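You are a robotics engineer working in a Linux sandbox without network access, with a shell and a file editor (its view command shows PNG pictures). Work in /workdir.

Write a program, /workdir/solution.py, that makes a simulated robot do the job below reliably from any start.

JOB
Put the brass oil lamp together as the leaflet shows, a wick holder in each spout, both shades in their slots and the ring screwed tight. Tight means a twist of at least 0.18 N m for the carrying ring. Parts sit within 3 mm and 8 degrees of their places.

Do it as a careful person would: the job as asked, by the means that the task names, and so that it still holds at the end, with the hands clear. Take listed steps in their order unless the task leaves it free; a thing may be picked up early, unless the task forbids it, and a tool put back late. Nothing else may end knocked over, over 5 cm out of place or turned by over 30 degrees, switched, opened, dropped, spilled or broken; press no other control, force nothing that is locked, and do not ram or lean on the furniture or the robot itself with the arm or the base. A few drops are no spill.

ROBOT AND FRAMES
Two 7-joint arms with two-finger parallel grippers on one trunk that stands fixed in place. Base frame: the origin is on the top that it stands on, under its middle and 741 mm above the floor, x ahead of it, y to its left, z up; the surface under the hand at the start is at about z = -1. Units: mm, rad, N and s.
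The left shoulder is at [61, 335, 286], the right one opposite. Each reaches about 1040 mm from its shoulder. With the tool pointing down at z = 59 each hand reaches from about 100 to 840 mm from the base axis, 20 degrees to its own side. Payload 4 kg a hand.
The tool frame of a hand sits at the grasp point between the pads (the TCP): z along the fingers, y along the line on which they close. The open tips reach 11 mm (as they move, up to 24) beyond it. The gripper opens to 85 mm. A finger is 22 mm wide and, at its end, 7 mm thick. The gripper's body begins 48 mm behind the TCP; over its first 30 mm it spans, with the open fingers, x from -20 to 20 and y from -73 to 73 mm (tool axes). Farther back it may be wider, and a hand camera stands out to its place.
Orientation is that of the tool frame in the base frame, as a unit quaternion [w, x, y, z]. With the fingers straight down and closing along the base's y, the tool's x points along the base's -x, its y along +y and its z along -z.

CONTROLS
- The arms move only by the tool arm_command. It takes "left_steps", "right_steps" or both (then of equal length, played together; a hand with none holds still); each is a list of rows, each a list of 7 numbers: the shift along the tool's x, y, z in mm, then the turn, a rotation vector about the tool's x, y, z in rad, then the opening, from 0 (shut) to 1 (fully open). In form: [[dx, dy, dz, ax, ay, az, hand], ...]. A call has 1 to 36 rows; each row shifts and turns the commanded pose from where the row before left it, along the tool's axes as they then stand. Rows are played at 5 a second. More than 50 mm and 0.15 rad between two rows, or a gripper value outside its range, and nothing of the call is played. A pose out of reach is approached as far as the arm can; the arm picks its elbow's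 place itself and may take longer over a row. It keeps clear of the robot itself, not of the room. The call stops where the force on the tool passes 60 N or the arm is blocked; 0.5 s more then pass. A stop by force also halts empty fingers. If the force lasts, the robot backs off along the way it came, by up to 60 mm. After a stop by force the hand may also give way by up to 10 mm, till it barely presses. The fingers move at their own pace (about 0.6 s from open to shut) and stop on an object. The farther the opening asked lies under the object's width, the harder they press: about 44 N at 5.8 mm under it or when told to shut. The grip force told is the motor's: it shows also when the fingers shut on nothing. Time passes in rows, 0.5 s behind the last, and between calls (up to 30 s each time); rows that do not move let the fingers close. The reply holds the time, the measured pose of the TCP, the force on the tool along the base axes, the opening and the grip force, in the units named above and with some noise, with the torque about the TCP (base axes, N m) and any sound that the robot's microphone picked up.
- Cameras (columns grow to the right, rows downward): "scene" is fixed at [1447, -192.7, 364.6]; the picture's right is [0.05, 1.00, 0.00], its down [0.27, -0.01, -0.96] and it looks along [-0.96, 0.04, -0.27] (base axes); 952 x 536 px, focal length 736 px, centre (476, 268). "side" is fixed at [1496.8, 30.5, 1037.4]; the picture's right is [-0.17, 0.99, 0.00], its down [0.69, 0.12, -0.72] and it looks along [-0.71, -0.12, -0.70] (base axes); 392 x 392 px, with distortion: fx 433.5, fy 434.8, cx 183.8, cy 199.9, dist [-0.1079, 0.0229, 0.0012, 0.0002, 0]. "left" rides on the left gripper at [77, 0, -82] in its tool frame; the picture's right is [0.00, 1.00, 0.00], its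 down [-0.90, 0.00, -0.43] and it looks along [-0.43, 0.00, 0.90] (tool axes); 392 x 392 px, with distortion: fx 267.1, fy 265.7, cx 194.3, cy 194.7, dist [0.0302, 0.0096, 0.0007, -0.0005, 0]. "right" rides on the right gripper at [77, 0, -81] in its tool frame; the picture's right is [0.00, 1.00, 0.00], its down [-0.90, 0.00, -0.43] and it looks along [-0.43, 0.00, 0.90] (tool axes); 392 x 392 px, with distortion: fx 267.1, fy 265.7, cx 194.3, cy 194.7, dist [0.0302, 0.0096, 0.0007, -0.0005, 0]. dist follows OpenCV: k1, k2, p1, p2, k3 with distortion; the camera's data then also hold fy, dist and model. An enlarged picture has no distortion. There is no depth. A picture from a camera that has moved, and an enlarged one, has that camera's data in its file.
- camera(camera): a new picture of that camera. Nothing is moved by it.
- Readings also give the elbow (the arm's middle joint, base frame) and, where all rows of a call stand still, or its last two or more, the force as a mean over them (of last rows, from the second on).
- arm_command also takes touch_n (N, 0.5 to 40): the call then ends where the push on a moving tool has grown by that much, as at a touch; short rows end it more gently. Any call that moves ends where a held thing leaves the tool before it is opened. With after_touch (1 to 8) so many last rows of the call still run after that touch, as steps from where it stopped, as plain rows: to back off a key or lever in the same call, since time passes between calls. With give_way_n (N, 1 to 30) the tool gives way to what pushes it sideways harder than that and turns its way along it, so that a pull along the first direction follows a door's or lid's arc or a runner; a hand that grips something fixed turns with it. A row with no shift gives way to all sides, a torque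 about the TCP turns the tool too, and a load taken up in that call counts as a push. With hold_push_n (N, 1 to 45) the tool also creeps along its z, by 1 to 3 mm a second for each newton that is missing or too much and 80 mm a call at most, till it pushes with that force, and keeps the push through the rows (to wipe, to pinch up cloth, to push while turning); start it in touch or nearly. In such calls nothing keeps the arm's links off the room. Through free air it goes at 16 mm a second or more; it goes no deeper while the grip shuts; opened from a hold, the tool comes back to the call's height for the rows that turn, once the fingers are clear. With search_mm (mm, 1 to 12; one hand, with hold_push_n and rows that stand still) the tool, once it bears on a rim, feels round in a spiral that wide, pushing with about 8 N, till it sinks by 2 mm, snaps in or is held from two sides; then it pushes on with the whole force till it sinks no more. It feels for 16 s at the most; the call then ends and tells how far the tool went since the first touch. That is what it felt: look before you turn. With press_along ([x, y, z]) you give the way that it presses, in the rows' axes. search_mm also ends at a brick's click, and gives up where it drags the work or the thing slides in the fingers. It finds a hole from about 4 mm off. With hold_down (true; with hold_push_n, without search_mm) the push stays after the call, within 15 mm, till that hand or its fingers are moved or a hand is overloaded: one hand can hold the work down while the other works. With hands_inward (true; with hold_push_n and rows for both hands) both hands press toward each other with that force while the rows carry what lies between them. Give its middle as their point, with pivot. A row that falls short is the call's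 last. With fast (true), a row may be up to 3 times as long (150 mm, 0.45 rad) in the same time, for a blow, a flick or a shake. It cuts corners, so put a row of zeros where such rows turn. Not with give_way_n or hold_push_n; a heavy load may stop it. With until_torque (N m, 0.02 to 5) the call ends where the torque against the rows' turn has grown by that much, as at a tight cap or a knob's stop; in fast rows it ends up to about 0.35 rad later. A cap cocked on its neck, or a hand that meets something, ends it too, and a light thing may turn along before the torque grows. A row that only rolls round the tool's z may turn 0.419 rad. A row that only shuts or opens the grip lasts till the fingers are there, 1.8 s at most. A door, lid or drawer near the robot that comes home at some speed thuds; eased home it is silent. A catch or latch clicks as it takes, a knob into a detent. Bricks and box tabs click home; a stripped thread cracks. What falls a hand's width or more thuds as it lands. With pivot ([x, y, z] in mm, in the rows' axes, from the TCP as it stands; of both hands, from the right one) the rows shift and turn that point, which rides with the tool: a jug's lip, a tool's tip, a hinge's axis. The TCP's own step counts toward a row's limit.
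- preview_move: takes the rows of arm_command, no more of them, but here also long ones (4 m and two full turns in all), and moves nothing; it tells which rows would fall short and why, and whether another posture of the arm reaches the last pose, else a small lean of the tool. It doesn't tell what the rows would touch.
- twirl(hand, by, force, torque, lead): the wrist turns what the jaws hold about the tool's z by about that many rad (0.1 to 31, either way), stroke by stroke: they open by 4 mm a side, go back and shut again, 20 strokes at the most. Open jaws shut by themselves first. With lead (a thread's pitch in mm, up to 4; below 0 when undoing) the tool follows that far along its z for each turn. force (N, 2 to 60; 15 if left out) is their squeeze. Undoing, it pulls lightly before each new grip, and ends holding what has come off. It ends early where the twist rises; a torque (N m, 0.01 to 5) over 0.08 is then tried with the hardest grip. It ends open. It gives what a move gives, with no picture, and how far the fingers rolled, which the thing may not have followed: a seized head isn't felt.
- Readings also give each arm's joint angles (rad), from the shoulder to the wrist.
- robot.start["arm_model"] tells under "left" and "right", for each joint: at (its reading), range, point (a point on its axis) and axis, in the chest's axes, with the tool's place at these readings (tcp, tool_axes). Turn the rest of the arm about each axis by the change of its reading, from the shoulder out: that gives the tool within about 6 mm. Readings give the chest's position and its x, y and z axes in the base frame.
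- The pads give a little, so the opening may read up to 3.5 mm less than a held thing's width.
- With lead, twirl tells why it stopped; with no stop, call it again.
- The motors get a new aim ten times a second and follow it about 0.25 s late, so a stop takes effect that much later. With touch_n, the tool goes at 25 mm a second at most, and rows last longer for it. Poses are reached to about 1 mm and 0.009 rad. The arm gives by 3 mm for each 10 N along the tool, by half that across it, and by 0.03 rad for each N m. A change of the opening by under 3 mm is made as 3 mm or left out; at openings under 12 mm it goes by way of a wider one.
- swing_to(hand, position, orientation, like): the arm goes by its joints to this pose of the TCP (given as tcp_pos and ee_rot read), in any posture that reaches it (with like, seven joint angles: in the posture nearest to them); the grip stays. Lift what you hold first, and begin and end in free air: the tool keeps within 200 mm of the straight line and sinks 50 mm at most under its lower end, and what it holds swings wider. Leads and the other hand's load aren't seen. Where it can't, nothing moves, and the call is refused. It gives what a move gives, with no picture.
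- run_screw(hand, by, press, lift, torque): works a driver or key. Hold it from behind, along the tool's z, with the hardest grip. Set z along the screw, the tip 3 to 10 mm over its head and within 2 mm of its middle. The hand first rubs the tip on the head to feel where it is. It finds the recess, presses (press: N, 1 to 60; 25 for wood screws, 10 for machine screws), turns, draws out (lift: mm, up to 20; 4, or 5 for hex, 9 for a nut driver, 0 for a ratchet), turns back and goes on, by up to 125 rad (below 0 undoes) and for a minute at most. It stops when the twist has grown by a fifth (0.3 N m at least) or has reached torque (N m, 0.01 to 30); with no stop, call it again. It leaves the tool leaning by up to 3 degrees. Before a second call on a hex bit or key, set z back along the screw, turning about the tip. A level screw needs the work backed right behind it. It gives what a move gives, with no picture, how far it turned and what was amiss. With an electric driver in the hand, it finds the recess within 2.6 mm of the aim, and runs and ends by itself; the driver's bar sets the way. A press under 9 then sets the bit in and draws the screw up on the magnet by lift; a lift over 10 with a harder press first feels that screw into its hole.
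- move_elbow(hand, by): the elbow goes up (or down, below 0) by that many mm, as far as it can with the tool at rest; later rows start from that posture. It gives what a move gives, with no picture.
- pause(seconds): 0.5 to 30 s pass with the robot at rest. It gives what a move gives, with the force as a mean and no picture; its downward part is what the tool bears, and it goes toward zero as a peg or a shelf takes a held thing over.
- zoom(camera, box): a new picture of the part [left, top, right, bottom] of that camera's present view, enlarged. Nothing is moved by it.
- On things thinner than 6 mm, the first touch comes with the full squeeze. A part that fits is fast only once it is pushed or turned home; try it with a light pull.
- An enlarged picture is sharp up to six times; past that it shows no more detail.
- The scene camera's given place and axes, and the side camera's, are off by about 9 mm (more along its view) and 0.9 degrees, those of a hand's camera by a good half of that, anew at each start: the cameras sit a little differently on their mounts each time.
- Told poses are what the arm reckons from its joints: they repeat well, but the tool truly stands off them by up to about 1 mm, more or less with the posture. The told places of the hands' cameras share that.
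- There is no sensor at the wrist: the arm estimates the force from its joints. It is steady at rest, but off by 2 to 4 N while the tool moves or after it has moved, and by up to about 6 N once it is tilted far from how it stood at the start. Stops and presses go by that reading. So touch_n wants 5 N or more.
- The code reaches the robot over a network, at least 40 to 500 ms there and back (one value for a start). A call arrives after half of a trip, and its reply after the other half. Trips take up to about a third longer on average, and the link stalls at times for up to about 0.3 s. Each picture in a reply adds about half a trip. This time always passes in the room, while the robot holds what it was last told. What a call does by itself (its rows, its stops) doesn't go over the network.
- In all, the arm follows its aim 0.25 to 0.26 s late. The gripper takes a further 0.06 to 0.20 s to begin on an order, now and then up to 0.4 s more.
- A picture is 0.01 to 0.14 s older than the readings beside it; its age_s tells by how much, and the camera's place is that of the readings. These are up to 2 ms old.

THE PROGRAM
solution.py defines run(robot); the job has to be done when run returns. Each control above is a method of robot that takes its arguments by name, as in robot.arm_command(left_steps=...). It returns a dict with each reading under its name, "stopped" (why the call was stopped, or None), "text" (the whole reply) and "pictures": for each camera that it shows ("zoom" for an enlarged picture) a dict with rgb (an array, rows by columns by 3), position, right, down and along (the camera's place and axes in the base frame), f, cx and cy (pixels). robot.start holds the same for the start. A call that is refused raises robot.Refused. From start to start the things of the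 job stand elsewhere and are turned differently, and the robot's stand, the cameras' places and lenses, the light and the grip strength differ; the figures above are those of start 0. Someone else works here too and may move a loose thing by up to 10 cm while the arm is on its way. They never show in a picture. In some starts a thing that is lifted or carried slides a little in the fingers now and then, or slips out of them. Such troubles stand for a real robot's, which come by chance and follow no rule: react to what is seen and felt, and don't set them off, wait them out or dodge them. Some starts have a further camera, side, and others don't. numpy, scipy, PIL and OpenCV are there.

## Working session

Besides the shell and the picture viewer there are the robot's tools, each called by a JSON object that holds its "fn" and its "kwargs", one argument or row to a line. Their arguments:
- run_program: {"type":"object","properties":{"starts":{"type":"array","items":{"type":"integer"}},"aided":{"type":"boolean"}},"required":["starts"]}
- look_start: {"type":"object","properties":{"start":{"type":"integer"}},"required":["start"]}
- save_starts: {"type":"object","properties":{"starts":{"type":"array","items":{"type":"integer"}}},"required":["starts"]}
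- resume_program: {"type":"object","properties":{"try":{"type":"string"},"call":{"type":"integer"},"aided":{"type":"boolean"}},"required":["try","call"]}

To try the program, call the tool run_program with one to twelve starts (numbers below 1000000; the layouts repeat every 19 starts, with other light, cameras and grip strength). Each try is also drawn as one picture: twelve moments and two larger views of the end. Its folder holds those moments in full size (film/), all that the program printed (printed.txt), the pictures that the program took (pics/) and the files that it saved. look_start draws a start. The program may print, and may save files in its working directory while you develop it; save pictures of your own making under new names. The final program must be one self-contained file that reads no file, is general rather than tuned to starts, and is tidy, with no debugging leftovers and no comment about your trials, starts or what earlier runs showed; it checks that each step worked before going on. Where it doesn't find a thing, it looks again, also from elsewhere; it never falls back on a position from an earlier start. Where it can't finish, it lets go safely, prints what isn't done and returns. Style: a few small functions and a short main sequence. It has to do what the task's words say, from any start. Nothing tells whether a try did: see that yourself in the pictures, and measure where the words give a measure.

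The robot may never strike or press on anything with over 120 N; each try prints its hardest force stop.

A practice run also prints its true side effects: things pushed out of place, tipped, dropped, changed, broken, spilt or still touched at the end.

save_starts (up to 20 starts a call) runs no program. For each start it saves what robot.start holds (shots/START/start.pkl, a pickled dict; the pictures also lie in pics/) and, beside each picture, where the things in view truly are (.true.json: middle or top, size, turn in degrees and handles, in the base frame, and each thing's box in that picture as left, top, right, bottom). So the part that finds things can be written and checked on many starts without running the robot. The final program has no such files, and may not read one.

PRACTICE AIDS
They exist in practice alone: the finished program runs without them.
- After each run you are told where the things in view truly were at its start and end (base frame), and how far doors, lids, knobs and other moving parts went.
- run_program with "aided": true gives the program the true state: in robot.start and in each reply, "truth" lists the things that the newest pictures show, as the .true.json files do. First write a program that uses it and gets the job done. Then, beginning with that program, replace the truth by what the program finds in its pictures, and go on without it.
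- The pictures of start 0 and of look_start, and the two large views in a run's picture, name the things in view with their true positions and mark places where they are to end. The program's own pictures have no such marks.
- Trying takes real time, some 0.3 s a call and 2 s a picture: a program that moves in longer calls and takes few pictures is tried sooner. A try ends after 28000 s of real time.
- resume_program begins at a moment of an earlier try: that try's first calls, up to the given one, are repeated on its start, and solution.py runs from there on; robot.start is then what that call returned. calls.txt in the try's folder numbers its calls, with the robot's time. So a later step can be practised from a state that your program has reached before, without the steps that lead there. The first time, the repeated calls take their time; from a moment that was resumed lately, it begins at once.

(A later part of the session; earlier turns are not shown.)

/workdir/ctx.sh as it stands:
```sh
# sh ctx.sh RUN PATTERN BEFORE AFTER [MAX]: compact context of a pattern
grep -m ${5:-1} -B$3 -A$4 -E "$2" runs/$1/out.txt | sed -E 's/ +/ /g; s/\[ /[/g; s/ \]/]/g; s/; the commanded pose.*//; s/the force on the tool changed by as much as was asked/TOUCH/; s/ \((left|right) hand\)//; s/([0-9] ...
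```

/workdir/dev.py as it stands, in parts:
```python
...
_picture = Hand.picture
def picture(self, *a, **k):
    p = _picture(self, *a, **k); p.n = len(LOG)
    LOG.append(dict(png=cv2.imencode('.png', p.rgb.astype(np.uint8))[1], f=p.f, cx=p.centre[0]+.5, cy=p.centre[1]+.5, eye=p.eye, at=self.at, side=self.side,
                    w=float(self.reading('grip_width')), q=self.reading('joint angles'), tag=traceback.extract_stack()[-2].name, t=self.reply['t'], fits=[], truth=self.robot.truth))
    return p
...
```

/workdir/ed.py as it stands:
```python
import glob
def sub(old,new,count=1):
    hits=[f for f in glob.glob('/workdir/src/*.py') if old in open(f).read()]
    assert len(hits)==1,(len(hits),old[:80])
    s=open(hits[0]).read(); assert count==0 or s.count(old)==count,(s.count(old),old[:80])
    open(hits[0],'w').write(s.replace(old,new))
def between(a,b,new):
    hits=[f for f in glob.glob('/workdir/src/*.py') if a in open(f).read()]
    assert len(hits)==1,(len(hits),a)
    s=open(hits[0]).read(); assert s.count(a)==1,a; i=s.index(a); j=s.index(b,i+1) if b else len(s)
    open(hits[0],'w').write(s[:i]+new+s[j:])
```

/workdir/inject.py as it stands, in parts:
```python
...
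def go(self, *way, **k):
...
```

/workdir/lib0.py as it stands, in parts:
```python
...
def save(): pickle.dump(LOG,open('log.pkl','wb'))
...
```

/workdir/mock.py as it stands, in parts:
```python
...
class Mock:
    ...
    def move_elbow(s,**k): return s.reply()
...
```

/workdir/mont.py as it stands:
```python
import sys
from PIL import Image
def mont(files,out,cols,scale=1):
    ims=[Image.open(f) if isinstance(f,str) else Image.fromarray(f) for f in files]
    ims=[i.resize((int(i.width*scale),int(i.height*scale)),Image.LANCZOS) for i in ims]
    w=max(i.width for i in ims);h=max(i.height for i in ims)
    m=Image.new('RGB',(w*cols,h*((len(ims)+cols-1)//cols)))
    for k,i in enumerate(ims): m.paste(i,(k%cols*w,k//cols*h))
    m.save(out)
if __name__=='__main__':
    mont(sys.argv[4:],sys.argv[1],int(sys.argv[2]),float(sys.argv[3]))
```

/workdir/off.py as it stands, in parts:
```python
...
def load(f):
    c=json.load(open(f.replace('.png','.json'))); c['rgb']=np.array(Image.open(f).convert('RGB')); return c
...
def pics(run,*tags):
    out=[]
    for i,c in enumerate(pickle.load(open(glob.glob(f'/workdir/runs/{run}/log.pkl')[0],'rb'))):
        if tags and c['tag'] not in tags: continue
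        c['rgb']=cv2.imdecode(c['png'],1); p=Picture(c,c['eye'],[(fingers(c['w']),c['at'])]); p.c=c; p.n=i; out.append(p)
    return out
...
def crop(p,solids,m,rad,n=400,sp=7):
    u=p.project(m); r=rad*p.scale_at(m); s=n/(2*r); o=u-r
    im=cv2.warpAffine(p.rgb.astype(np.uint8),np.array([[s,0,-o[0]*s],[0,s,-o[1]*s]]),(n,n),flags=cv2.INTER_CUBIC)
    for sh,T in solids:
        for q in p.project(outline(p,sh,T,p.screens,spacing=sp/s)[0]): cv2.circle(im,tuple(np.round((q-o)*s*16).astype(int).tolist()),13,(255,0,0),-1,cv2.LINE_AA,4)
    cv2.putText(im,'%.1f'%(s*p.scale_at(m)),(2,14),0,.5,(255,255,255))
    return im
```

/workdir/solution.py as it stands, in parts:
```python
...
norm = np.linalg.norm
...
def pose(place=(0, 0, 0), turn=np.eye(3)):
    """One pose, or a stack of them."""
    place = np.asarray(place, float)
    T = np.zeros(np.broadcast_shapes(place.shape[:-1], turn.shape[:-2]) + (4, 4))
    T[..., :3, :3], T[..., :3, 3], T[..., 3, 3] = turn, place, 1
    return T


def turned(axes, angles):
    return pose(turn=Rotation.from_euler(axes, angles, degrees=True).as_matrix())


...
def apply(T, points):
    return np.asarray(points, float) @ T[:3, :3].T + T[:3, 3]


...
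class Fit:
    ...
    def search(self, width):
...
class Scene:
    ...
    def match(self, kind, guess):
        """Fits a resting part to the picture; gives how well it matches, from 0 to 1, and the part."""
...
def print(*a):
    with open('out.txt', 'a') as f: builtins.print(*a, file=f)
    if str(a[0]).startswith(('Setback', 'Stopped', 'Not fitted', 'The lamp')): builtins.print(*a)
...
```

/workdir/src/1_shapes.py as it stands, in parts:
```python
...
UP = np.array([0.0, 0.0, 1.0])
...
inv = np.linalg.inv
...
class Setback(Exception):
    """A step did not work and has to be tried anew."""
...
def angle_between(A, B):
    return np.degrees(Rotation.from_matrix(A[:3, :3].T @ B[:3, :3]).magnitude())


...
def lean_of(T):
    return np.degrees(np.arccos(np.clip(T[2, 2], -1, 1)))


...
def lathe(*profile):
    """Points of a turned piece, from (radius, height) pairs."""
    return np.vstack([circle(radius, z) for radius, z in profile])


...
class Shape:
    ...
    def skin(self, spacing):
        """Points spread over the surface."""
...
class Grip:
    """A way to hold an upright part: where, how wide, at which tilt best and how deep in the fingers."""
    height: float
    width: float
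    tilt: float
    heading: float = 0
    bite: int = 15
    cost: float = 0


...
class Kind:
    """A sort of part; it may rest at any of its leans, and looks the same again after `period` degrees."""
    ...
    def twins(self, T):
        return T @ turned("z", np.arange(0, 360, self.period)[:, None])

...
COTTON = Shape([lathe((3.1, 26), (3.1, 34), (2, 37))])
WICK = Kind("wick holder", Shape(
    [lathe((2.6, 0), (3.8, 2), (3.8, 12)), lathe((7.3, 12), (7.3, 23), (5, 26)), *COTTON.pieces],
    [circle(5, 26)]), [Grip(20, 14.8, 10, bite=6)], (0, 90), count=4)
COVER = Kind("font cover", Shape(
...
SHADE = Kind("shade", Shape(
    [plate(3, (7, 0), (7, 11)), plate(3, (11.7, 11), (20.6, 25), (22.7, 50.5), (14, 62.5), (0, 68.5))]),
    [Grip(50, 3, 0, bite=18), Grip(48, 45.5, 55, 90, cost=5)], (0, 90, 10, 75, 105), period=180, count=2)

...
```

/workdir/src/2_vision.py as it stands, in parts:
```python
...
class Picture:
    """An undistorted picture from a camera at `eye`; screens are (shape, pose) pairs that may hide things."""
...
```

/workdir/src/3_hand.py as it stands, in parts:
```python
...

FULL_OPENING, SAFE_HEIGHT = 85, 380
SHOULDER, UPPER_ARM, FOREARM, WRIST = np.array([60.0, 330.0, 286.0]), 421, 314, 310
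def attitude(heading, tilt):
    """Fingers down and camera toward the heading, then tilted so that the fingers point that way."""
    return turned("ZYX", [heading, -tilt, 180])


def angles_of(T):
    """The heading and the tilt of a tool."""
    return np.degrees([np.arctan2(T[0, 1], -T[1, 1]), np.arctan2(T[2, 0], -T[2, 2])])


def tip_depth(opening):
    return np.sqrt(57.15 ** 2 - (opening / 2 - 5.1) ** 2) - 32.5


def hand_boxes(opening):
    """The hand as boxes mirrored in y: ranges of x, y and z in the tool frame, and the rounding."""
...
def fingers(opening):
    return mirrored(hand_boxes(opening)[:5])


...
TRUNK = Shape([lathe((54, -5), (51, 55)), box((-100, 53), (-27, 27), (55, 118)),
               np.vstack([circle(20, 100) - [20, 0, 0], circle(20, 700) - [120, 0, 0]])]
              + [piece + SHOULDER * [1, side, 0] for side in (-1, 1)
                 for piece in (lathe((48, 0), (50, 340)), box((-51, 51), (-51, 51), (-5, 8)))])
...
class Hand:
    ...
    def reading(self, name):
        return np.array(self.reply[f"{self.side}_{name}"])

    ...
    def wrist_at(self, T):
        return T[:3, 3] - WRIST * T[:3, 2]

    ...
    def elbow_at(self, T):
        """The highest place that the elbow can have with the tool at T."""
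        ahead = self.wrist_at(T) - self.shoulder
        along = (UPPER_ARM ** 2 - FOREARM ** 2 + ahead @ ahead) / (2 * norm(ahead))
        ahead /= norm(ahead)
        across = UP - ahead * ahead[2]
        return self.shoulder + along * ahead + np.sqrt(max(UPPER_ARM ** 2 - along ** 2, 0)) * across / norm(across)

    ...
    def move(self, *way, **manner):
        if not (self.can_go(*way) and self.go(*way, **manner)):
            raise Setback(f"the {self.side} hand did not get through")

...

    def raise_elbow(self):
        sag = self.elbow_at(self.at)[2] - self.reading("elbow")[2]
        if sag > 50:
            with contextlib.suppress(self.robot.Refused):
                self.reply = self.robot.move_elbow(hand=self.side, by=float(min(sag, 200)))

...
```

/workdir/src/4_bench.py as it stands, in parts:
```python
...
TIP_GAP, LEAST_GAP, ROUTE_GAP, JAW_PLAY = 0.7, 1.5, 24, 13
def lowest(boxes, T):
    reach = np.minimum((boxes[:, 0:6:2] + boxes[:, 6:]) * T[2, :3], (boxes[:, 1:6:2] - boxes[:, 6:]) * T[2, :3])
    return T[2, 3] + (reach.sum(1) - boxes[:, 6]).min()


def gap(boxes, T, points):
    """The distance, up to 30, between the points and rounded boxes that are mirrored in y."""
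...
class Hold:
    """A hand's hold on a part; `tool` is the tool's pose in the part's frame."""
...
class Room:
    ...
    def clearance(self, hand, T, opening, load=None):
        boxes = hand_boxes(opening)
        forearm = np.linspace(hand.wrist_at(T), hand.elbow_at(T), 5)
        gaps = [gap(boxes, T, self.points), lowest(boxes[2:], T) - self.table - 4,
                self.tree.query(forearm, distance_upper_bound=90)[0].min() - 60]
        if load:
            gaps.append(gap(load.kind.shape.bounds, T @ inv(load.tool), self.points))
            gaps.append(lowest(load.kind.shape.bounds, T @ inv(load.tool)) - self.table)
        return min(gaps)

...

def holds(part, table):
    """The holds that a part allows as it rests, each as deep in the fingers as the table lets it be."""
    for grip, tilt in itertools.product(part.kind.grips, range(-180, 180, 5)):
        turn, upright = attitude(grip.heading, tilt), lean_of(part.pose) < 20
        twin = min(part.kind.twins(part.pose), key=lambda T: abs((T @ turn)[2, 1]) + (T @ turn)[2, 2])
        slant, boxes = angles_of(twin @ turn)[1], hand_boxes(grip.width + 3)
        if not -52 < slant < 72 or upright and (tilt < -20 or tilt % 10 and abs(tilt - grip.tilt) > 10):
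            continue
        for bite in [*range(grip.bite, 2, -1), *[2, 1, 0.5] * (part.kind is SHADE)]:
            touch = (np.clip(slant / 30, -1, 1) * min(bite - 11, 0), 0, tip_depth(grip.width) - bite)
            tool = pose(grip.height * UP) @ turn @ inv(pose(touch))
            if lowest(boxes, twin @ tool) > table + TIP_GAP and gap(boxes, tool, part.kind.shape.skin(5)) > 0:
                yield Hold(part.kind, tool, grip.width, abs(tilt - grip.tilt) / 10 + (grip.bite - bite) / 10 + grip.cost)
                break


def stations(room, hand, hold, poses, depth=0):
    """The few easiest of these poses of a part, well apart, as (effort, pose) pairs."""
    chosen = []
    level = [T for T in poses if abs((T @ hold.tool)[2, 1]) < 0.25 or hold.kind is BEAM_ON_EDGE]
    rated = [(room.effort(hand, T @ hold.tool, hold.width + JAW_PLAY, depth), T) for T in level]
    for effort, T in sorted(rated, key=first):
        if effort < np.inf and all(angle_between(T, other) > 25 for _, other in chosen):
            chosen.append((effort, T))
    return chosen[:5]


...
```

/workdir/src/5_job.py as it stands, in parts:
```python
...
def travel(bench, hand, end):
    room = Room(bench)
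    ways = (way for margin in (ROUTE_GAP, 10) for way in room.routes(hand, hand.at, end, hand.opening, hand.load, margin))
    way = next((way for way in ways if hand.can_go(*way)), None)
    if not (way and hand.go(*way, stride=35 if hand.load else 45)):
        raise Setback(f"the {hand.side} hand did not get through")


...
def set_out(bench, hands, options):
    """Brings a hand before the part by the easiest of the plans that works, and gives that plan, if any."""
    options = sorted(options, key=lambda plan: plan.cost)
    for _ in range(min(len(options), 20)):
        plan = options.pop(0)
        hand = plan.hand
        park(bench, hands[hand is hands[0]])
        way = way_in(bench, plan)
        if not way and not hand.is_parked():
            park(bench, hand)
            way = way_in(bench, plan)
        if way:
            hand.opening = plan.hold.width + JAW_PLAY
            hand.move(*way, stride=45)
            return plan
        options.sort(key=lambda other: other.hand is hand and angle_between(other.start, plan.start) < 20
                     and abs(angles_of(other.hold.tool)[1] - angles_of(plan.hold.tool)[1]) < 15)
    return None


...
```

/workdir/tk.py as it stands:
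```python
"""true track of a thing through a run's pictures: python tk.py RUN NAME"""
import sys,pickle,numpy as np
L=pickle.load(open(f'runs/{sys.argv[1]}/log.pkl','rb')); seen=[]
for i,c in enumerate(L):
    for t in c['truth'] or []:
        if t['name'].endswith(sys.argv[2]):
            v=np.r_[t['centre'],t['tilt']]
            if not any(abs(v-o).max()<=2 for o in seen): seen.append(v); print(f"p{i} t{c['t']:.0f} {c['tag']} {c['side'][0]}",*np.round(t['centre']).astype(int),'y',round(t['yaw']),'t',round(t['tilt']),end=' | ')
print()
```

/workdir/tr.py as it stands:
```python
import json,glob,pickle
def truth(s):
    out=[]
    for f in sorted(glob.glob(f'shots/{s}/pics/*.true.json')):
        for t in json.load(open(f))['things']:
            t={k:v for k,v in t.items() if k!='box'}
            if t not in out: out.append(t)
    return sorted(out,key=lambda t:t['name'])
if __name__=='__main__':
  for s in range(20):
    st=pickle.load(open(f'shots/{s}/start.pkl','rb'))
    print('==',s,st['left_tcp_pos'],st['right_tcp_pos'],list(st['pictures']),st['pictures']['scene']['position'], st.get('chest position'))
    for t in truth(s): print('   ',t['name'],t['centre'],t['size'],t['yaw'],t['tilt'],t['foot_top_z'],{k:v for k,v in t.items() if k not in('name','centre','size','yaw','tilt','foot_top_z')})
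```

```bash
cd /workdir; cat > el.py <<'EOF'
"""nearest approach of the right upper arm's axis to the leaflet: python el.py 'RUNGLOB'"""
import sys,re
from off import *
from tr import truth
for f in sorted(glob.glob(f'runs/{sys.argv[1]}/out.txt')):
    s=int(re.search(r'start(\d+)',f)[1]); t=[t for t in truth(s%19) if 'leaflet' in t['name']][0]
    P=apply(pose(t['centre'])@turned('z',t['yaw']),np.vstack([np.linspace(-1,1,30)[:,None]*[t['size'][0]/2,0,0]+[0,0,t['size'][2]/2]]))
    best=[]
    for l in open(f):
        m=re.match(r'#(\d+) t\S+ (\w+) r .* q \[([^\]]*)\]',l)
        if m:
            q=np.array(m[3].split(),float); d=np.array([np.cos(q[0])*np.sin(q[1]),np.sin(q[0])*np.sin(q[1]),np.cos(q[1])])
            A=np.array([60,-330,286])+np.linspace(0,421,30)[:,None]*d
            best.append((round(norm(A[:,None]-P,axis=2).min()),m[2],q[1],'leant' in l))
    print(s,*[f"{d}{'!'*x}{w[:5]}{q}" for d,w,q,x in sorted(best)[:3]],end=' | ')
print(t['size'])
EOF
python el.py '013*'; python el.py '015*'; grep -h raise_elbow runs/015_start{12,17,18}/out.txt | tr -s ' ' | sed -E 's/.* q / q /' | cut -c1-130 | shuf -n 5 --random-source=solution.py; grep -c raise_elbow runs/013*/out.txt | cut -d: -f2 | tr '\n' ' '
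```

```text
10 51take1.4 65stay1.3 68set_o1.3 | 12 38!set_o1.5 38!set_o1.5 57stay1.3 | 14 71lower1.1 71lower1.1 71stay1.1 | 15 73lower1.4 73put_d1.4 73stay1.4 | 16 125stay0.7 125take0.7 129take0.6 | 17 114lower1.3 114lower1.3 114settl1.3 | 18 66stay1.4 66stay1.4 66stay1.4 | 4 68stay1.5 68stay1.5 68stay1.5 | 5 75roll0.9 75roll0.9 75roll0.9 | 6 108stay1.2 108take1.2 128set_o1.1 | [420.0, 193.0, 265.0]
 q [ 1.2 0.9 -0.2 2.1 1.9 1. -2.8]
 q [ 0.2 0.6 -0.3 1.9 -1.2 0.5 2. ]
 q [-0.7 0.6 -1.3 2. 0.1 1. 1.6]
 q [-0.7 0.2 -1.1 2. -0.4 1.1 1.8]
 q [-1.5 0.2 -1.6 2.1 -0.2 0.9 1.1]
3 2 2 4 3 2 3 0 1 3 2 1 Traceback (most recent call last):
  File "/workdir/el.py", line 6, in <module>
    s=int(re.search(r'start(\d+)',f)[1]); t=[t for t in truth(s%19) if 'leaflet' in t['name']][0]
                                            ~~~~~~~~~~~~~~~~~~~~~~~~~~~~~~~~~~~~~~~~~~~~~~~~~~^^^
IndexError: list index out of range
```

```bash
cd /workdir; cat > el.py <<'EOF'
"""nearest approach of the right upper arm's axis to the leaflet: python el.py 'RUNGLOB' [offset]"""
import sys,re
from off import *
off=float(sys.argv[2]) if len(sys.argv)>2 else 0
for f in sorted(glob.glob(f'runs/{sys.argv[1]}/out.txt')):
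    s=int(re.search(r'start(\d+)',f)[1]); from tr import truth
    ts=[t for t in truth(s%19) if 'leaflet' in t['name']]
    if not ts: continue
    t=ts[0]; P=apply(pose(t['centre'])@turned('z',t['yaw']),np.linspace(-1,1,30)[:,None]*[210,0,0]+[0,off,132])
    best=[]
    for l in open(f):
        m=re.match(r'#(\d+) t\S+ (\w+) r .* q \[([^\]]*)\]',l)
        if m:
            q=np.array(m[3].split(),float); d=np.array([np.cos(q[0])*np.sin(q[1]),np.sin(q[0])*np.sin(q[1]),np.cos(q[1])])
            A=np.array([60,-330,286])+np.linspace(0,421,30)[:,None]*d
            best.append((round(norm(A[:,None]-P,axis=2).min()),m[2],q[1],'leant' in l))
    print(s,*[f"{d}{'!'*x}{w[:5]}{q}" for d,w,q,x in sorted(best)[:1]+[b for b in best if b[3]]],end=' | ')
print()
EOF
for o in -60 0 60; do python el.py '015_start1[28]' $o; python el.py '015_start4' $o; done; python el.py '013*'; python -c "
from PIL import Image
a=Image.open('/workdir/shots/12/pics/000_scene.png').crop((130,60,610,400)); b=Image.open('/workdir/shots/5/pics/000_scene.png').crop((130,60,610,400)); m=Image.new('RGB',(960,340)); m.paste(a,(0,0)); m.paste(b,(480,0)); m.save('/tmp/m.png')"
```

```text
12 49!set_o1.5 121!trave1.4 49!set_o1.5 85!trave1.3 49!set_o1.5 | 18 109stay1.4 109!take1.4 | 
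4 69stay1.3 122!take1.5 122!stay1.5 | 
12 38!set_o1.5 70!trave1.4 38!set_o1.5 57!trave1.3 38!set_o1.5 | 18 67stay1.4 67!take1.4 | 
4 68stay1.5 68!take1.5 68!stay1.5 | 
12 47!trave1.4 47!trave1.4 63!set_o1.5 72!trave1.3 63!set_o1.5 | 18 58stay1.4 58!take1.4 | 
4 35stay1.5 35!take1.5 35!stay1.5 | 
10 65stay1.3 | 11 184stay1.1 | 19 204stay1.1 | 2 272roll1.0 | 5 90stay1.1 | 6 156lower1.0 | 7 131roll1.0 | 8 111roll1.0 | 9 114lower1.2 | 
```

View /tmp/m.png

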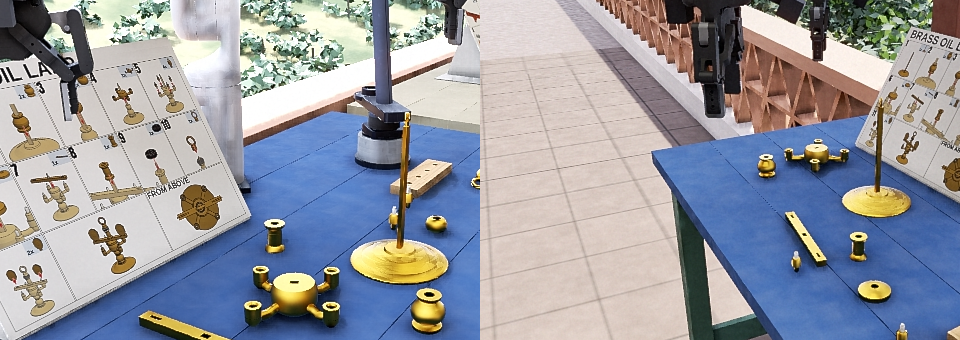

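```bash
cd /workdir; cat > /tmp/e5.py <<'EOF'
import sys; sys.path.insert(0,'/workdir')
from ed import *
between("    def raise_elbow(self):","    def picture(",'''    def raise_elbow(self, height=np.inf):
        sag = min(self.elbow_at(self.at)[2], height) - self.reading("elbow")[2]
        if sag > 40:
            with contextlib.suppress(self.robot.Refused):
                self.reply = self.robot.move_elbow(hand=self.side, by=float(min(sag - 10, 200)))

    def follow(self, way):
        """Goes a long way in legs and lifts the elbow after each, so that the arm stays above the leaflet."""
        leg = []
        for T in way:
            leg.append(T)
            if T is way[-1] or norm(self.wrist_at(T) - self.wrist_at(self.at)) + 3 * angle_between(T, self.at) > 200:
                self.move(*leg, stride=35 if self.load else 45)
                self.raise_elbow(ELBOW_HEIGHT)
                leg = []

''')
sub("FULL_OPENING, SAFE_HEIGHT = 85, 380","FULL_OPENING, SAFE_HEIGHT, ELBOW_HEIGHT = 85, 380, 520")
sub('''    if not (way and hand.go(*way, stride=35 if hand.load else 45)):
        raise Setback(f"the {hand.side} hand did not get through")
''','''    if not way:
        raise Setback(f"the {hand.side} hand finds no way")
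    hand.follow(way)
''')
sub("hand.move(*way, stride=45)","hand.follow(way)")
sub('''        forearm = np.linspace(hand.wrist_at(T), hand.elbow_at(T), 5)
''','''        elbow = hand.elbow_at(T)
        arm = np.linspace([hand.wrist_at(T), (hand.shoulder + elbow) / 2], elbow, 6)
''')
sub("self.tree.query(forearm,","self.tree.query(arm,")
EOF
python /tmp/e5.py; cat > ev.sh <<'EOF'
# sh ev.sh RUN FROMPATTERN N [SKIP]: events only (no moves)
awk -v p="$2" 'index($0,p){f=1} f' runs/$1/out.txt | grep -vE "^#|^   plans|!! advance|^Setback" | tail -n +$((${4:-0}+1)) | head -$3 | sed -E 's/ +/ /g; s/\[ /[/g; s/ \]/]/g; s/([0-9]\.[0-9])[0-9]/\1/g; s/ cpu.*//; s/true yaw/y/; s/ tilt / t/' | cut -c1-${W:-150}
EOF
sh ev.sh 015_start6 "== wick holder [ 7" 22
```

```text
(no output)
```

```bash
cd /workdir; sh ev.sh 015_start6 "wick holder aside" 19
```

```text
 plan wick holder aside 18 left take [73.6 19.9] leave [60. 20.] w 14.8 [-22.7 0. 12.7]
 took [85.5 -65.7 1.8] [-105.6 89.9 -179.3] err [-0.2 -0. -1.2] y 164.0 t90 pic 63 q [0.8]
 in hand moved [-0.1 0.1 -0.6] [0.1 0.0 -0.3] err [0.8 -1.0 -0.4] y 150.0 t90 pic 64 q [0.9 0.9 0.9 0.9 0.9 0.9 0.9]
== wick holder [480. 50. 1.7] [60. 90. 0.]
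 plan wick holder fit 12 left take [60. -40.] leave [-4.1 50.] w 14.8 [-9.3 -0. 32.4]
 took [479.2 49.3 2.1] [-119.9 89.1 179.9] err [0.4 -0.6 -1.1] y 150.0 t90 pic 65 q [0.9]
 in hand moved [0.2 -0.3 -0.6] [0.0 0.2 0.0] err [-0.7 -1.4 0.] y 29.0 t1 pic 66 q [0.8 0.8 0.8 0.9 0.9 0.8 0.8]
 seat [303.2 -166.9 96.4] [144.0 0. 0.] moved [-0.4 1.8] 1.8 err [0.3 -1.2 -0.5] y -36.0 t0 pic 67 q [0.8 0.8 0.8 0.8 0.8]
 home True [-1.1 -0.9 4.7]
 sits wick holder True [0.9 -0.9 1.5] [0.3 0.5 -0.0] err [-0.7 0.0 -1.0] y 28.0 t0 pic 68 q [0.9 0.9 0.9 0.9]
 sits wick holder False [-1.3 1.3 0.3] [0.0 2.2 0.6] err [49.2 71.3 -1.0] y -30.0 t0 pic 69 q [0.3 0.3 0.3 0.3]
 sits wick holder True [-0.3 -0.4 1.1] [-0.1 0.1 0.9] err [0.0 -1.0 -1.0] y -30.0 t0 pic 70 q [0.9 0.9 0.9 0.9]
 sits wick holder False [-0.2 -0.2 -0.5] [-0.0 -1.6 -0.5] err [5.7 -5.3 -4.0] y 45.0 t32 pic 71 q [0.4 0.3 0.4 0.4]
 sits wick holder True [0.5 -1.1 1.3] [0.2 0.6 -0.1] err [-0.7 0.0 -1.0] y 28.0 t0 pic 72 q [0.9 0.9 0.9 0.9]
 sits wick holder False [3.5 1.0 -0.4] [0.0 -0.6 0.3] err [49.2 71.3 -1.0] y -30.0 t0 pic 73 q [0.5 0.4 0.5 0.6]
 sits wick holder False [0.1 0.3 0.1] [-0.1 -0.7 -1.1] err [5.7 -5.3 -4.0] y 45.0 t32 pic 74 q [0.5 0.5 0.5 0.5]
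 sits wick holder False [1.7 1.8 -0.1] [0.0 -0.8 -0.1] err [49.2 71.3 -1.0] y -30.0 t0 pic 75 q [0.5 0.5 0.5 0.5]
 sits wick holder False [1.8 1.7 -0.3] [-0.0 -0.5 0.0] err [5.7 -5.3 -4.0] y 45.0 t32 pic 76 q [0.5 0.5 0.5 0.5]
 sits wick holder False [-2.3 3.4 -0.3] [-0.5 -1.0 2.5] err [49.2 71.3 -1.0] y -30.0 t0 pic 77 q [0.4 0.5 0.4 0.4]
```

```bash
cd /workdir; W=210 sh ctx.sh 015_start6 "home True \[-1.1" 7 3 | sed -E 's/^#[0-9]+ t[0-9.]+//'; sh ev.sh 015_start6 "wick holder aside" 60 19 | grep -v sits | head -12
```

```text
 took [479.2 49.3 2.1] [-119.9 89.1 179.9] err [0.4 -0.6 -1.1] true yaw 150.0 tilt 90 pic 65 q [0.9]
 travel l [248.5 -165.1 151.1] [-5. -50.0 -179.0] w 14.8 F [-0.6, 1.4, 0.2]
 in hand moved [0.2 -0.3 -0.6] [0.0 0.2 0.0] err [-0.7 -1.4 0.] true yaw 29.0 tilt 1 pic 66 q [0.8 0.8 0.8 0.9 0.9 0.8 0.8]
 seat [303.2 -166.9 96.4] [144.0 0. 0.] moved [-0.4 1.8] 1.8 err [0.3 -1.2 -0.5] true yaw -36.0 tilt 0 pic 67 q [0.8 0.8 0.8 0.8 0.8]
 settle l [284.8 -165.6 141.3] [-4.3 -49.4 179.8] w 14.8 F [-0.8, 1.2, -1.8]
 lower l [284.8 -165.7 131.7] [-4.3 -49.4 179.8] w 14.8 F [0.5, 1.5, 0.4]
 lower l [283.5 -166.3 129.] [-4.3 -49.4 179.8] w 14.8 F [-1.2, 0.3, 2.1] heard: thud stopped in row 5: TOUCH
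 home True [-1.1 -0.9 4.7]
 stay l [285.3 -165.6 128.4] [-4.3 -49.4 179.8] w 27.7 F [0.3, 0.9, 0.4]
 let_go l [238.8 -161.9 182.5] [-4.2 -49.4 179.7] w 27.7 F [1.6, -0.1, -1.8]
 sits wick holder True [0.9 -0.9 1.5] [0.3 0.5 -0.0] err [-0.7 0.0 -1.0] true yaw 28.0 tilt 0 pic 68 q [0.9 0.9 0.9 0.9]
 table -5.5 foot [364.3 -157.2 -5.5] [145.5 0. 0.] missing ['wick holder'] [('shade', 701, -126, 0), ('carry', 261, 192, 100), ('shade', 209, 105, 4),
== wick holder [437.9 19.9 1.7] [-3.6 -0. 89.9]
 plan wick holder fit 22 left take [-93.6 -19.9] leave [-95.9 70.] w 14.8 [-14.8 -0. 26.4]
 took [434.4 21.2 1.9] [85.3 89.6 179.6] err [-0.8 -0.1 -1.1] y 175.0 t90 pic 109 q [0.8]
 in hand moved [0.4 -0.1 -0.5] [0.0 0.3 0.1] err [0.5 -1.0 -0.0] y 98.0 t1 pic 110 q [0.8 0.7 0.8 0.8 0.8 0.8 0.8]
 seat [425.6 -145.7 96.4] [145.5 0. 0.] moved [0.0 1.6] 1.5 err [-0.2 -1.1 -0.5] y -35.0 t0 pic 111 q [0.9 0.9 0.9 0.9 0.9]
 home False [-1.0 -0.1 6.3]
 in hand moved [0.2 -0.0 -0.3] [0.0 0.2 0.0] err [0.0 -0.4 -0.3] y 98.0 t0 pic 112 q [0.8 0.8 0.8 0.8 0.8 0.7 0.7]
 seat [425.0 -145.5 96.4] [145.2 0. 0.] moved [-0.5 0.1] 0.3 err [0.1 -1.6 -0.5] y -35.0 t0 pic 113 q [0.8 0.9 0.8 0.9 0.8]
 home False [-1.9 0.8 7.1]
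 in hand moved [0.1 0.0 -0.3] [0.2 0.1 0.5] err [0.3 -1.0 0.7] y 98.0 t1 pic 114 q [0.8 0.8 0.8 0.8 0.8 0.8 0.8]
 seat [423.7 -143.5 96.4] [147.1 0. 0.] moved [-1.3 2.0] 1.9 err [0.1 -1.5 -0.5] y -33.0 t0 pic 115 q [0.8 0.8 0.8 0.9 0.8]
```

```bash
cd /workdir; cat > /tmp/e6.py <<'EOF'
import sys; sys.path.insert(0,'/workdir')
from ed import *
between("def holds(part, table):","def stations(",'''def holds(part, table):
    """The holds that a part allows as it rests, each as deep in the fingers as the table and its seat let it be."""
    keep_off = np.vstack([part.kind.shape.skin(5)] + [SPOUT_RIM] * (part.kind is WICK))
    for grip, tilt in itertools.product(part.kind.grips, range(-180, 180, 5)):
        turn, upright = attitude(grip.heading, tilt), lean_of(part.pose) < 20
        twin = min(part.kind.twins(part.pose), key=lambda T: abs((T @ turn)[2, 1]) + (T @ turn)[2, 2])
        slant, boxes = angles_of(twin @ turn)[1], hand_boxes(grip.width + 3)
        if not -52 < slant < 72 or upright and (tilt < -20 or tilt % 10 and abs(tilt - grip.tilt) > 10):
            continue
        for bite, corner in itertools.product(np.arange(grip.bite, grip.least_bite - 0.1, -0.5), (1, 0.5, 0, -0.5)):
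            touch = (corner * np.clip(slant / 30, -1, 1) * min(bite - 11, 0), 0, tip_depth(grip.width) - bite)
            tool = pose(grip.height * UP) @ turn @ inv(pose(touch))
            if lowest(boxes, twin @ tool) > table + TIP_GAP and gap(boxes, tool, keep_off) > 0:
                yield Hold(part.kind, tool, grip.width, abs(tilt - grip.tilt) / 10 + (grip.bite - bite) / 10 + grip.cost)
                break


''')
sub('''    bite: int = 15
''','''    bite: float = 15
    least_bite: float = 3
''')
sub("Grip(20, 14.8, 10, bite=6)","Grip(20, 14.8, 10, bite=6, least_bite=1)")
sub("Grip(48, 45.5, 55, 90, cost=5)","Grip(48, 45.5, 55, 90, least_bite=0.5, cost=5)")
sub('''WICK = Kind("wick holder"''','''SPOUT_RIM = lathe((11, 5), (11, 8), (11, 10.5))
WICK = Kind("wick holder"''')
EOF
python /tmp/e6.py; for s in 12 18 4; do echo "-- $s"; W=140 sh ev.sh 015_start$s "INJECT shade" 200 | awk '/== shade \[/{f=1} f' | grep -E "plan shade|took.* t(8|9|10)[0-9] |!!|in hand|home|seat" | grep -v "w 3 " | tail -n +2 | tail -12; done
```

```text
-- 12
 !! set_out the right hand did not get through
 plan shade fit 30 right take [122.2 61.7] leave [-138.2 -45.] w 45.5 [26.9 -0. 51.8]
 !! take the shade is not in the hand
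-- 18
 took [155.9 99.9 17.4] [-16.5 -1.0 -101.8] err [0.6 2.0 2.3] y 164.0 t106 pic 140 q [0.5 0.5 0.5 0.4 0.4 0.4 0.4 0.4 0.5 0.5 0.9 0.3 0.5 0.
 in hand moved [-0.6 0.1 0.8] [0.3 -0.2 -0.1] err [0.1 0.3 1.6] y 151.0 t93 pic 141 q [0.8 0.8 0.9 0.9 0.9 0.9 0.9]
 plan shade aside 11 left take [60. -35.] leave [60. -35.] w 45.5 [-29.3 -0. 48.3]
 !! take the shade is not in the hand
 plan shade fit 20 left take [64.2 -44.2] leave [18.9 35.] w 45.5 [-25.5 -0. 52.1]
 !! take the hand did not get to the shade
 plan shade aside 15 left take [59.6 -13.2] leave [30. 5.] w 45.5 [-44.2 0. 14.6]
 !! take the shade is not in the hand
 plan shade aside 17 right take [69.9 7.9] leave [60. 25.] w 45.5 [-45.3 0. -2.4]
 !! take the shade is not in the hand
 plan shade aside 12 left take [60.1 -41.3] leave [60. -25.] w 45.5 [-36.5 -0. 38.1]
 !! take the shade is not as it was
-- 4
 in hand moved [-9.1 0.1 -6.4] [-2.0 -2.9 1.7] err [-7.8 -3.7 7.2] y -156.0 t0 pic 310 q [0.7 0.7 0.6 0.9 0.6 0.8 0.8]
 seat [492.5 -309.0 130.0] [23.3 0. 0.] moved [0.6 0.8] 0.4 err [0.6 -0.5 0.0] y 23.0 t0 pic 311 q [0.9 0.9 0.9 0.9 0.9]
 home False [0.8 -1.1 17.7]
 in hand moved [-0.0 0.0 -0.1] [0.0 -0. 0.1] err [-8.4 -3.6 6.3] y -155.0 t3 pic 312 q [0.8 0.9 0.8 0.8 0.9 0.8 0.8]
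 seat [491.6 -308.6 130.0] [23.2 0. 0.] moved [-0.8 0.3] 0.1 err [-0.1 -0.2 0.0] y 23.0 t0 pic 313 q [0.8 0.8 0.9 0.8 0.8]
 home False [0.3 -2.3 17.5]
 in hand moved [-0.4 0.0 0.6] [0.0 -0.1 -0.] err [-8.1 -3.7 5.4] y -155.0 t3 pic 314 q [0.7 0.7 0.7 0.8 0.8 0.8 0.8]
 seat [492.0 -308.6 130.0] [23.1 0. 0.] moved [0.4 -0.0] 0.0 err [0.2 -0.3 0.0] y 23.0 t0 pic 315 q [0.8 0.8 0.8 0.8 0.8]
 home False [-2.9 -4.8 16.7]
```

```bash
cd /workdir; cat > vw.py <<'EOF'
"""crops with best fit: python vw.py RUN:PIC[:KIND] ..."""
import sys
from off import *
ims=[]; C={}
for a in sys.argv[1:]:
    r,n,*k=a.split(':'); P=C.setdefault(r,None) or pics(r); C[r]=P; p=P[int(n)]
    fits=[f for f in p.c['fits'] if not k or f[0]==k[0]]
    if fits:
        name,T,q,_=max(fits,key=lambda f:f[2]); sh=globals()[name]; sh=getattr(sh,'shape',sh)
        ims.append(crop(p,[(sh,T)],apply(T,sh.middle),min(sh.radius,70)+25,300))
    else: ims.append(cv2.resize(p.rgb.astype(np.uint8),(300,300),interpolation=cv2.INTER_AREA))
ims+=[ims[0]*0]*(-len(ims)%4 if len(ims)>4 else 0)
Image.fromarray(np.vstack([np.hstack(ims[i:i+4]) for i in range(0,len(ims),4)])).save('/tmp/m.png')
EOF
python - <<'EOF'
import pickle
for s in (12,18,4,14,15):
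    L=pickle.load(open(f'/workdir/runs/015_start{s}/log.pkl','rb')); print(s,[(i,c['tag'][:4]) for i,c in enumerate(L) if c['tag'] in('take',) and any(f[0]=='SHADE' for f in c['fits'])][-7:])
EOF
```

```text
12 [(136, 'take'), (140, 'take'), (171, 'take')]
18 [(99, 'take'), (140, 'take'), (142, 'take'), (190, 'take'), (211, 'take'), (235, 'take'), (238, 'take')]
4 [(36, 'take'), (175, 'take'), (198, 'take'), (206, 'take'), (286, 'take'), (306, 'take'), (309, 'take')]
14 [(206, 'take'), (208, 'take'), (230, 'take'), (232, 'take'), (234, 'take'), (257, 'take'), (259, 'take')]
15 [(68, 'take'), (146, 'take'), (148, 'take'), (151, 'take')]
```

```bash
cd /workdir; python vw.py 015_start12:171:SHADE 015_start18:142:SHADE 015_start18:211:SHADE 015_start18:235:SHADE 015_start4:309:SHADE 015_start4:310 015_start14:206:SHADE 015_start15:151
```

```text
bash:  6133 Killed                     python vw.py 015_start12:171:SHADE 015_start18:142:SHADE 015_start18:211:SHADE 015_start18:235:SHADE 015_start4:309:SHADE 015_start4:310 015_start14:206:SHADE 015_start15:151
```

View /tmp/m.png

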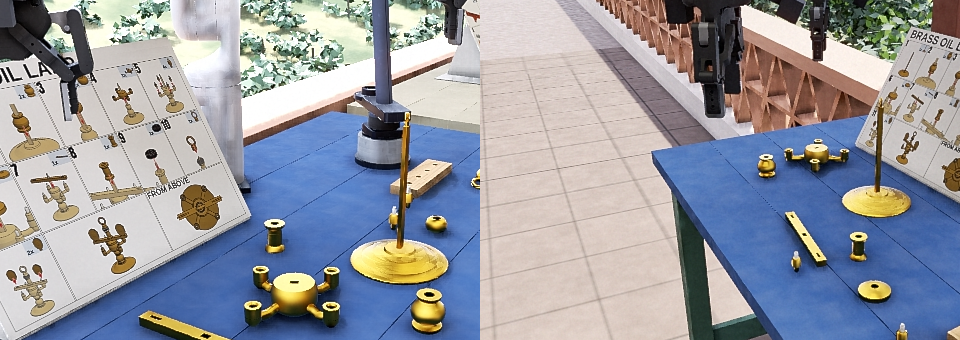

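```bash
cd /workdir; cat >> off.py <<'EOF'
_LOG={}
def log_of(run):
    if run not in _LOG: _LOG.clear(); _LOG[run]=pickle.load(open(f'/workdir/runs/{run}/log.pkl','rb'))
    return _LOG[run]
def pic(run,n):
    c=dict(log_of(run)[n]); c['rgb']=cv2.imdecode(c['png'],1); p=Picture(c,c['eye'],[(fingers(c['w']),c['at']),(TRUNK,pose())]); p.c=c; p.n=n; return p
EOF
sed -i 's/P=C.setdefault(r,None) or pics(r); C\[r\]=P; p=P\[int(n)\]/p=pic(r,int(n))/' vw.py; python vw.py 015_start12:171:SHADE 015_start18:142:SHADE 015_start18:211:SHADE 015_start18:235:SHADE 015_start4:309:SHADE 015_start4:310 015_start14:206:SHADE 015_start15:151
```

```text
(no output)
```

View /tmp/m.png

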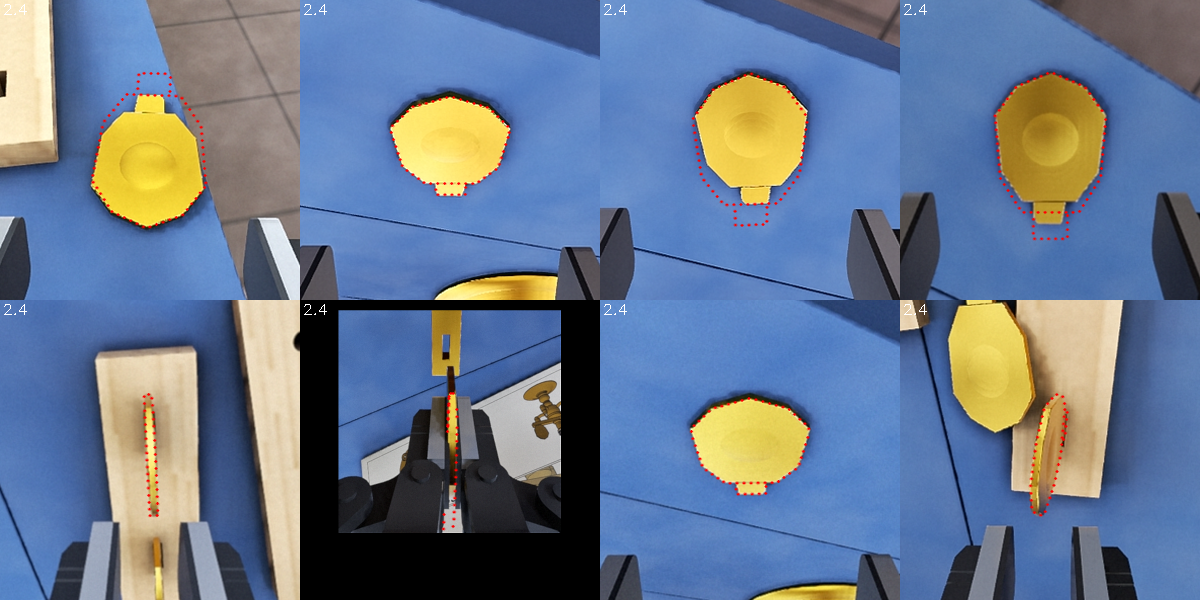

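```bash
cd /workdir; cat > /tmp/ih2.py <<'EOF'
import re,glob,numpy as np
for f in sorted(glob.glob('/workdir/runs/01[2-5]*/out.txt')):
    kind=None
    for l in open(f):
        if l.startswith('=='): kind=l[3:13]
        m=re.match(r'   in hand moved \[([^\]]*)\] \[([^\]]*)\] (?:err \[([^\]]*)\])?.*pic (\d+)',l)
        if m:
            a,r=np.array(m[1].split(),float),np.array(m[2].split(),float); e=np.array((m[3] or '0').split(),float)
            if np.linalg.norm(a)>2.5 or np.linalg.norm(r)>4 or np.linalg.norm(e)>3.2: print(f[14:-8].replace('_start','.'),kind[:7],'p'+m[4],'mv',a.round(),'r',r.round(),'e%.1f'%np.linalg.norm(e))
EOF
python /tmp/ih2.py | tr -s ' ' | sed 's/\. / /g; s/\.\]/]/g' | paste - - | head -30
```

```text
012.0 ball [3 p41 mv [ 4 -1 -4] r [-0 1 -0] e3.9	012.0 wick ho p57 mv [ 2 0 -3] r [-1 0 -0] e1.4
012.0 collar p77 mv [ 2 -0 -3] r [0 0 0] e0.8	012.0 carryin p81 mv [ 1 1 -3] r [-4 -4 3] e1.1
012.0 shade [ p91 mv [-1 -0 1] r [ 0 -0 -0] e3.4	012.1 vase [ p61 mv [-1 1 2] r [-0 1 -0] e0.7
012.13 collar p73 mv [-1 0 2] r [ 1 -4 0] e2.6	012.19 ball [3 p38 mv [ 3 -1 -4] r [-0 1 -0] e3.8
012.5 ball [ p38 mv [ 1 -1 -2] r [0 2 0] e3.5	012.6 ball [ p39 mv [ 2 -1 -4] r [-0 1 -0] e2.7
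012.6 font [ p44 mv [-3 -0 -1] r [-0 -0 0] e1.2	012.7 vase [3 p36 mv [ 1 -0 -3] r [ 0 -0 0] e0.6
012.7 ball [3 p40 mv [ 4 -1 -5] r [0 1 0] e3.0	012.7 wick ho p60 mv [ 1 0 -3] r [-0 1 -0] e0.6
012.7 collar p76 mv [ 3 0 -5] r [-0 0 -0] e3.2	012.7 collar p87 mv [ 2 0 -3] r [-0 0 -0] e1.0
013.10 carryin p82 mv [ 1 1 -2] r [-4 1 -4] e1.2	013.13 collar p73 mv [-1 0 0] r [-2 -4 -1] e1.9
013.19 collar p75 mv [ 1 -0 -2] r [-0 0 -0] e3.3	013.6 font [ p43 mv [-4 0 -1] r [-0 -0 0] e1.2
013.6 wick ho p67 mv [ 2 1 -2] r [ 0 -1 0] e2.6	013.6 wick ho p119 mv [ 1 0 -2] r [-0 -1 -0] e2.2
013.6 wick ho p121 mv [ 1 1 -2] r [-0 -1 -0] e1.8	013.6 wick ho p147 mv [ 0 -0 -5] r [-0 -1 -0] e2.4
013.7 collar p80 mv [ 1 -0 -2] r [0 0 0] e2.3	015.10 spool [ p99 mv [-2 0 4] r [-0 1 -0] e1.5
015.12 wick ho p91 mv [ 2 -0 -3] r [-0 1 -0] e1.9	015.12 shade [ p137 mv [ 3 0 -1] r [ 0 0 -0] e3.6
015.14 shade [ p209 mv [-1 1 1] r [0 1 0] e3.6	015.14 shade [ p231 mv [-1 0 0] r [-0 0 0] e3.2
015.15 font [ p46 mv [-2 0 3] r [-0 1 -0] e0.7	015.15 carryin p115 mv [ 1 -0 -1] r [3 2 3] e1.5
015.17 wick ho p103 mv [ 3 0 -3] r [0 1 0] e0.9	015.18 font [ p41 mv [-3 -0 2] r [ 0 2 -0] e0.4
015.4 vase [ p174 mv [-1 -0 -1] r [ -0 -19 -2] e0.8	015.4 carryin p302 mv [ 0 -1 -1] r [0 0 0] e3.5
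015.4 shade [ p310 mv [-9 0 -6] r [-2 -3 2] e11.3	015.4 shade [ p312 mv [-0 0 -0] r [ 0 -0 0] e11.2
015.4 shade [ p314 mv [-0 0 1] r [ 0 -0 -0] e10.5	015.5 font co p67 mv [-2 -0 3] r [-1 -4 -0] e1.2
```

```bash
cd /workdir; cat > /tmp/v2.py <<'EOF'
import sys; sys.path.insert(0,'/workdir')
from off import *
ims=[]
for r,n in (('015_start4',310),('015_start12',137),('015_start10',114),('015_start10',122),('015_start14',128),('015_start17',141)):
    p=pic(r,n); f=p.c['fits']; t=[t for t in p.c['truth'] if t['name']=='lamp shade' and t['centre'][2]>175][0]
    T=f[0][3].copy(); T[:3,3]+=t['centre']-apply(T,34.25*UP)
    print(r,np.array([x[2] for x in f]),(T-f[0][3])[:3,3])
    ims.append(crop(p,[(SHADE.shape,T)],apply(T,(0,0,40)),42,520,12)[:,170:350])
Image.fromarray(np.hstack(ims)).save('/tmp/m.png')
EOF
python /tmp/v2.py
```

```text
015_start4 [0.7  0.72 0.63 0.91 0.66 0.8  0.82] [-0.57 -0.17 -0.82]
015_start12 [0.72 0.76 0.83 0.86 0.82 0.86 0.9 ] [-0.95 -0.09 -0.63]
015_start10 [0.92 0.93 0.89 0.86 0.59 0.76 0.93] [-0.17 -0.46 -0.3 ]
015_start10 [0.92 0.87 0.83 0.84 0.87 0.81 0.84] [-0.07  0.59 -0.55]
015_start14 [0.75 0.83 0.83 0.89 0.76 0.75 0.9 ] [ 0.38 -0.5  -0.27]
015_start17 [0.89 0.88 0.84 0.83 0.95 0.87 0.76] [-0.45 -0.35 -1.29]
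```

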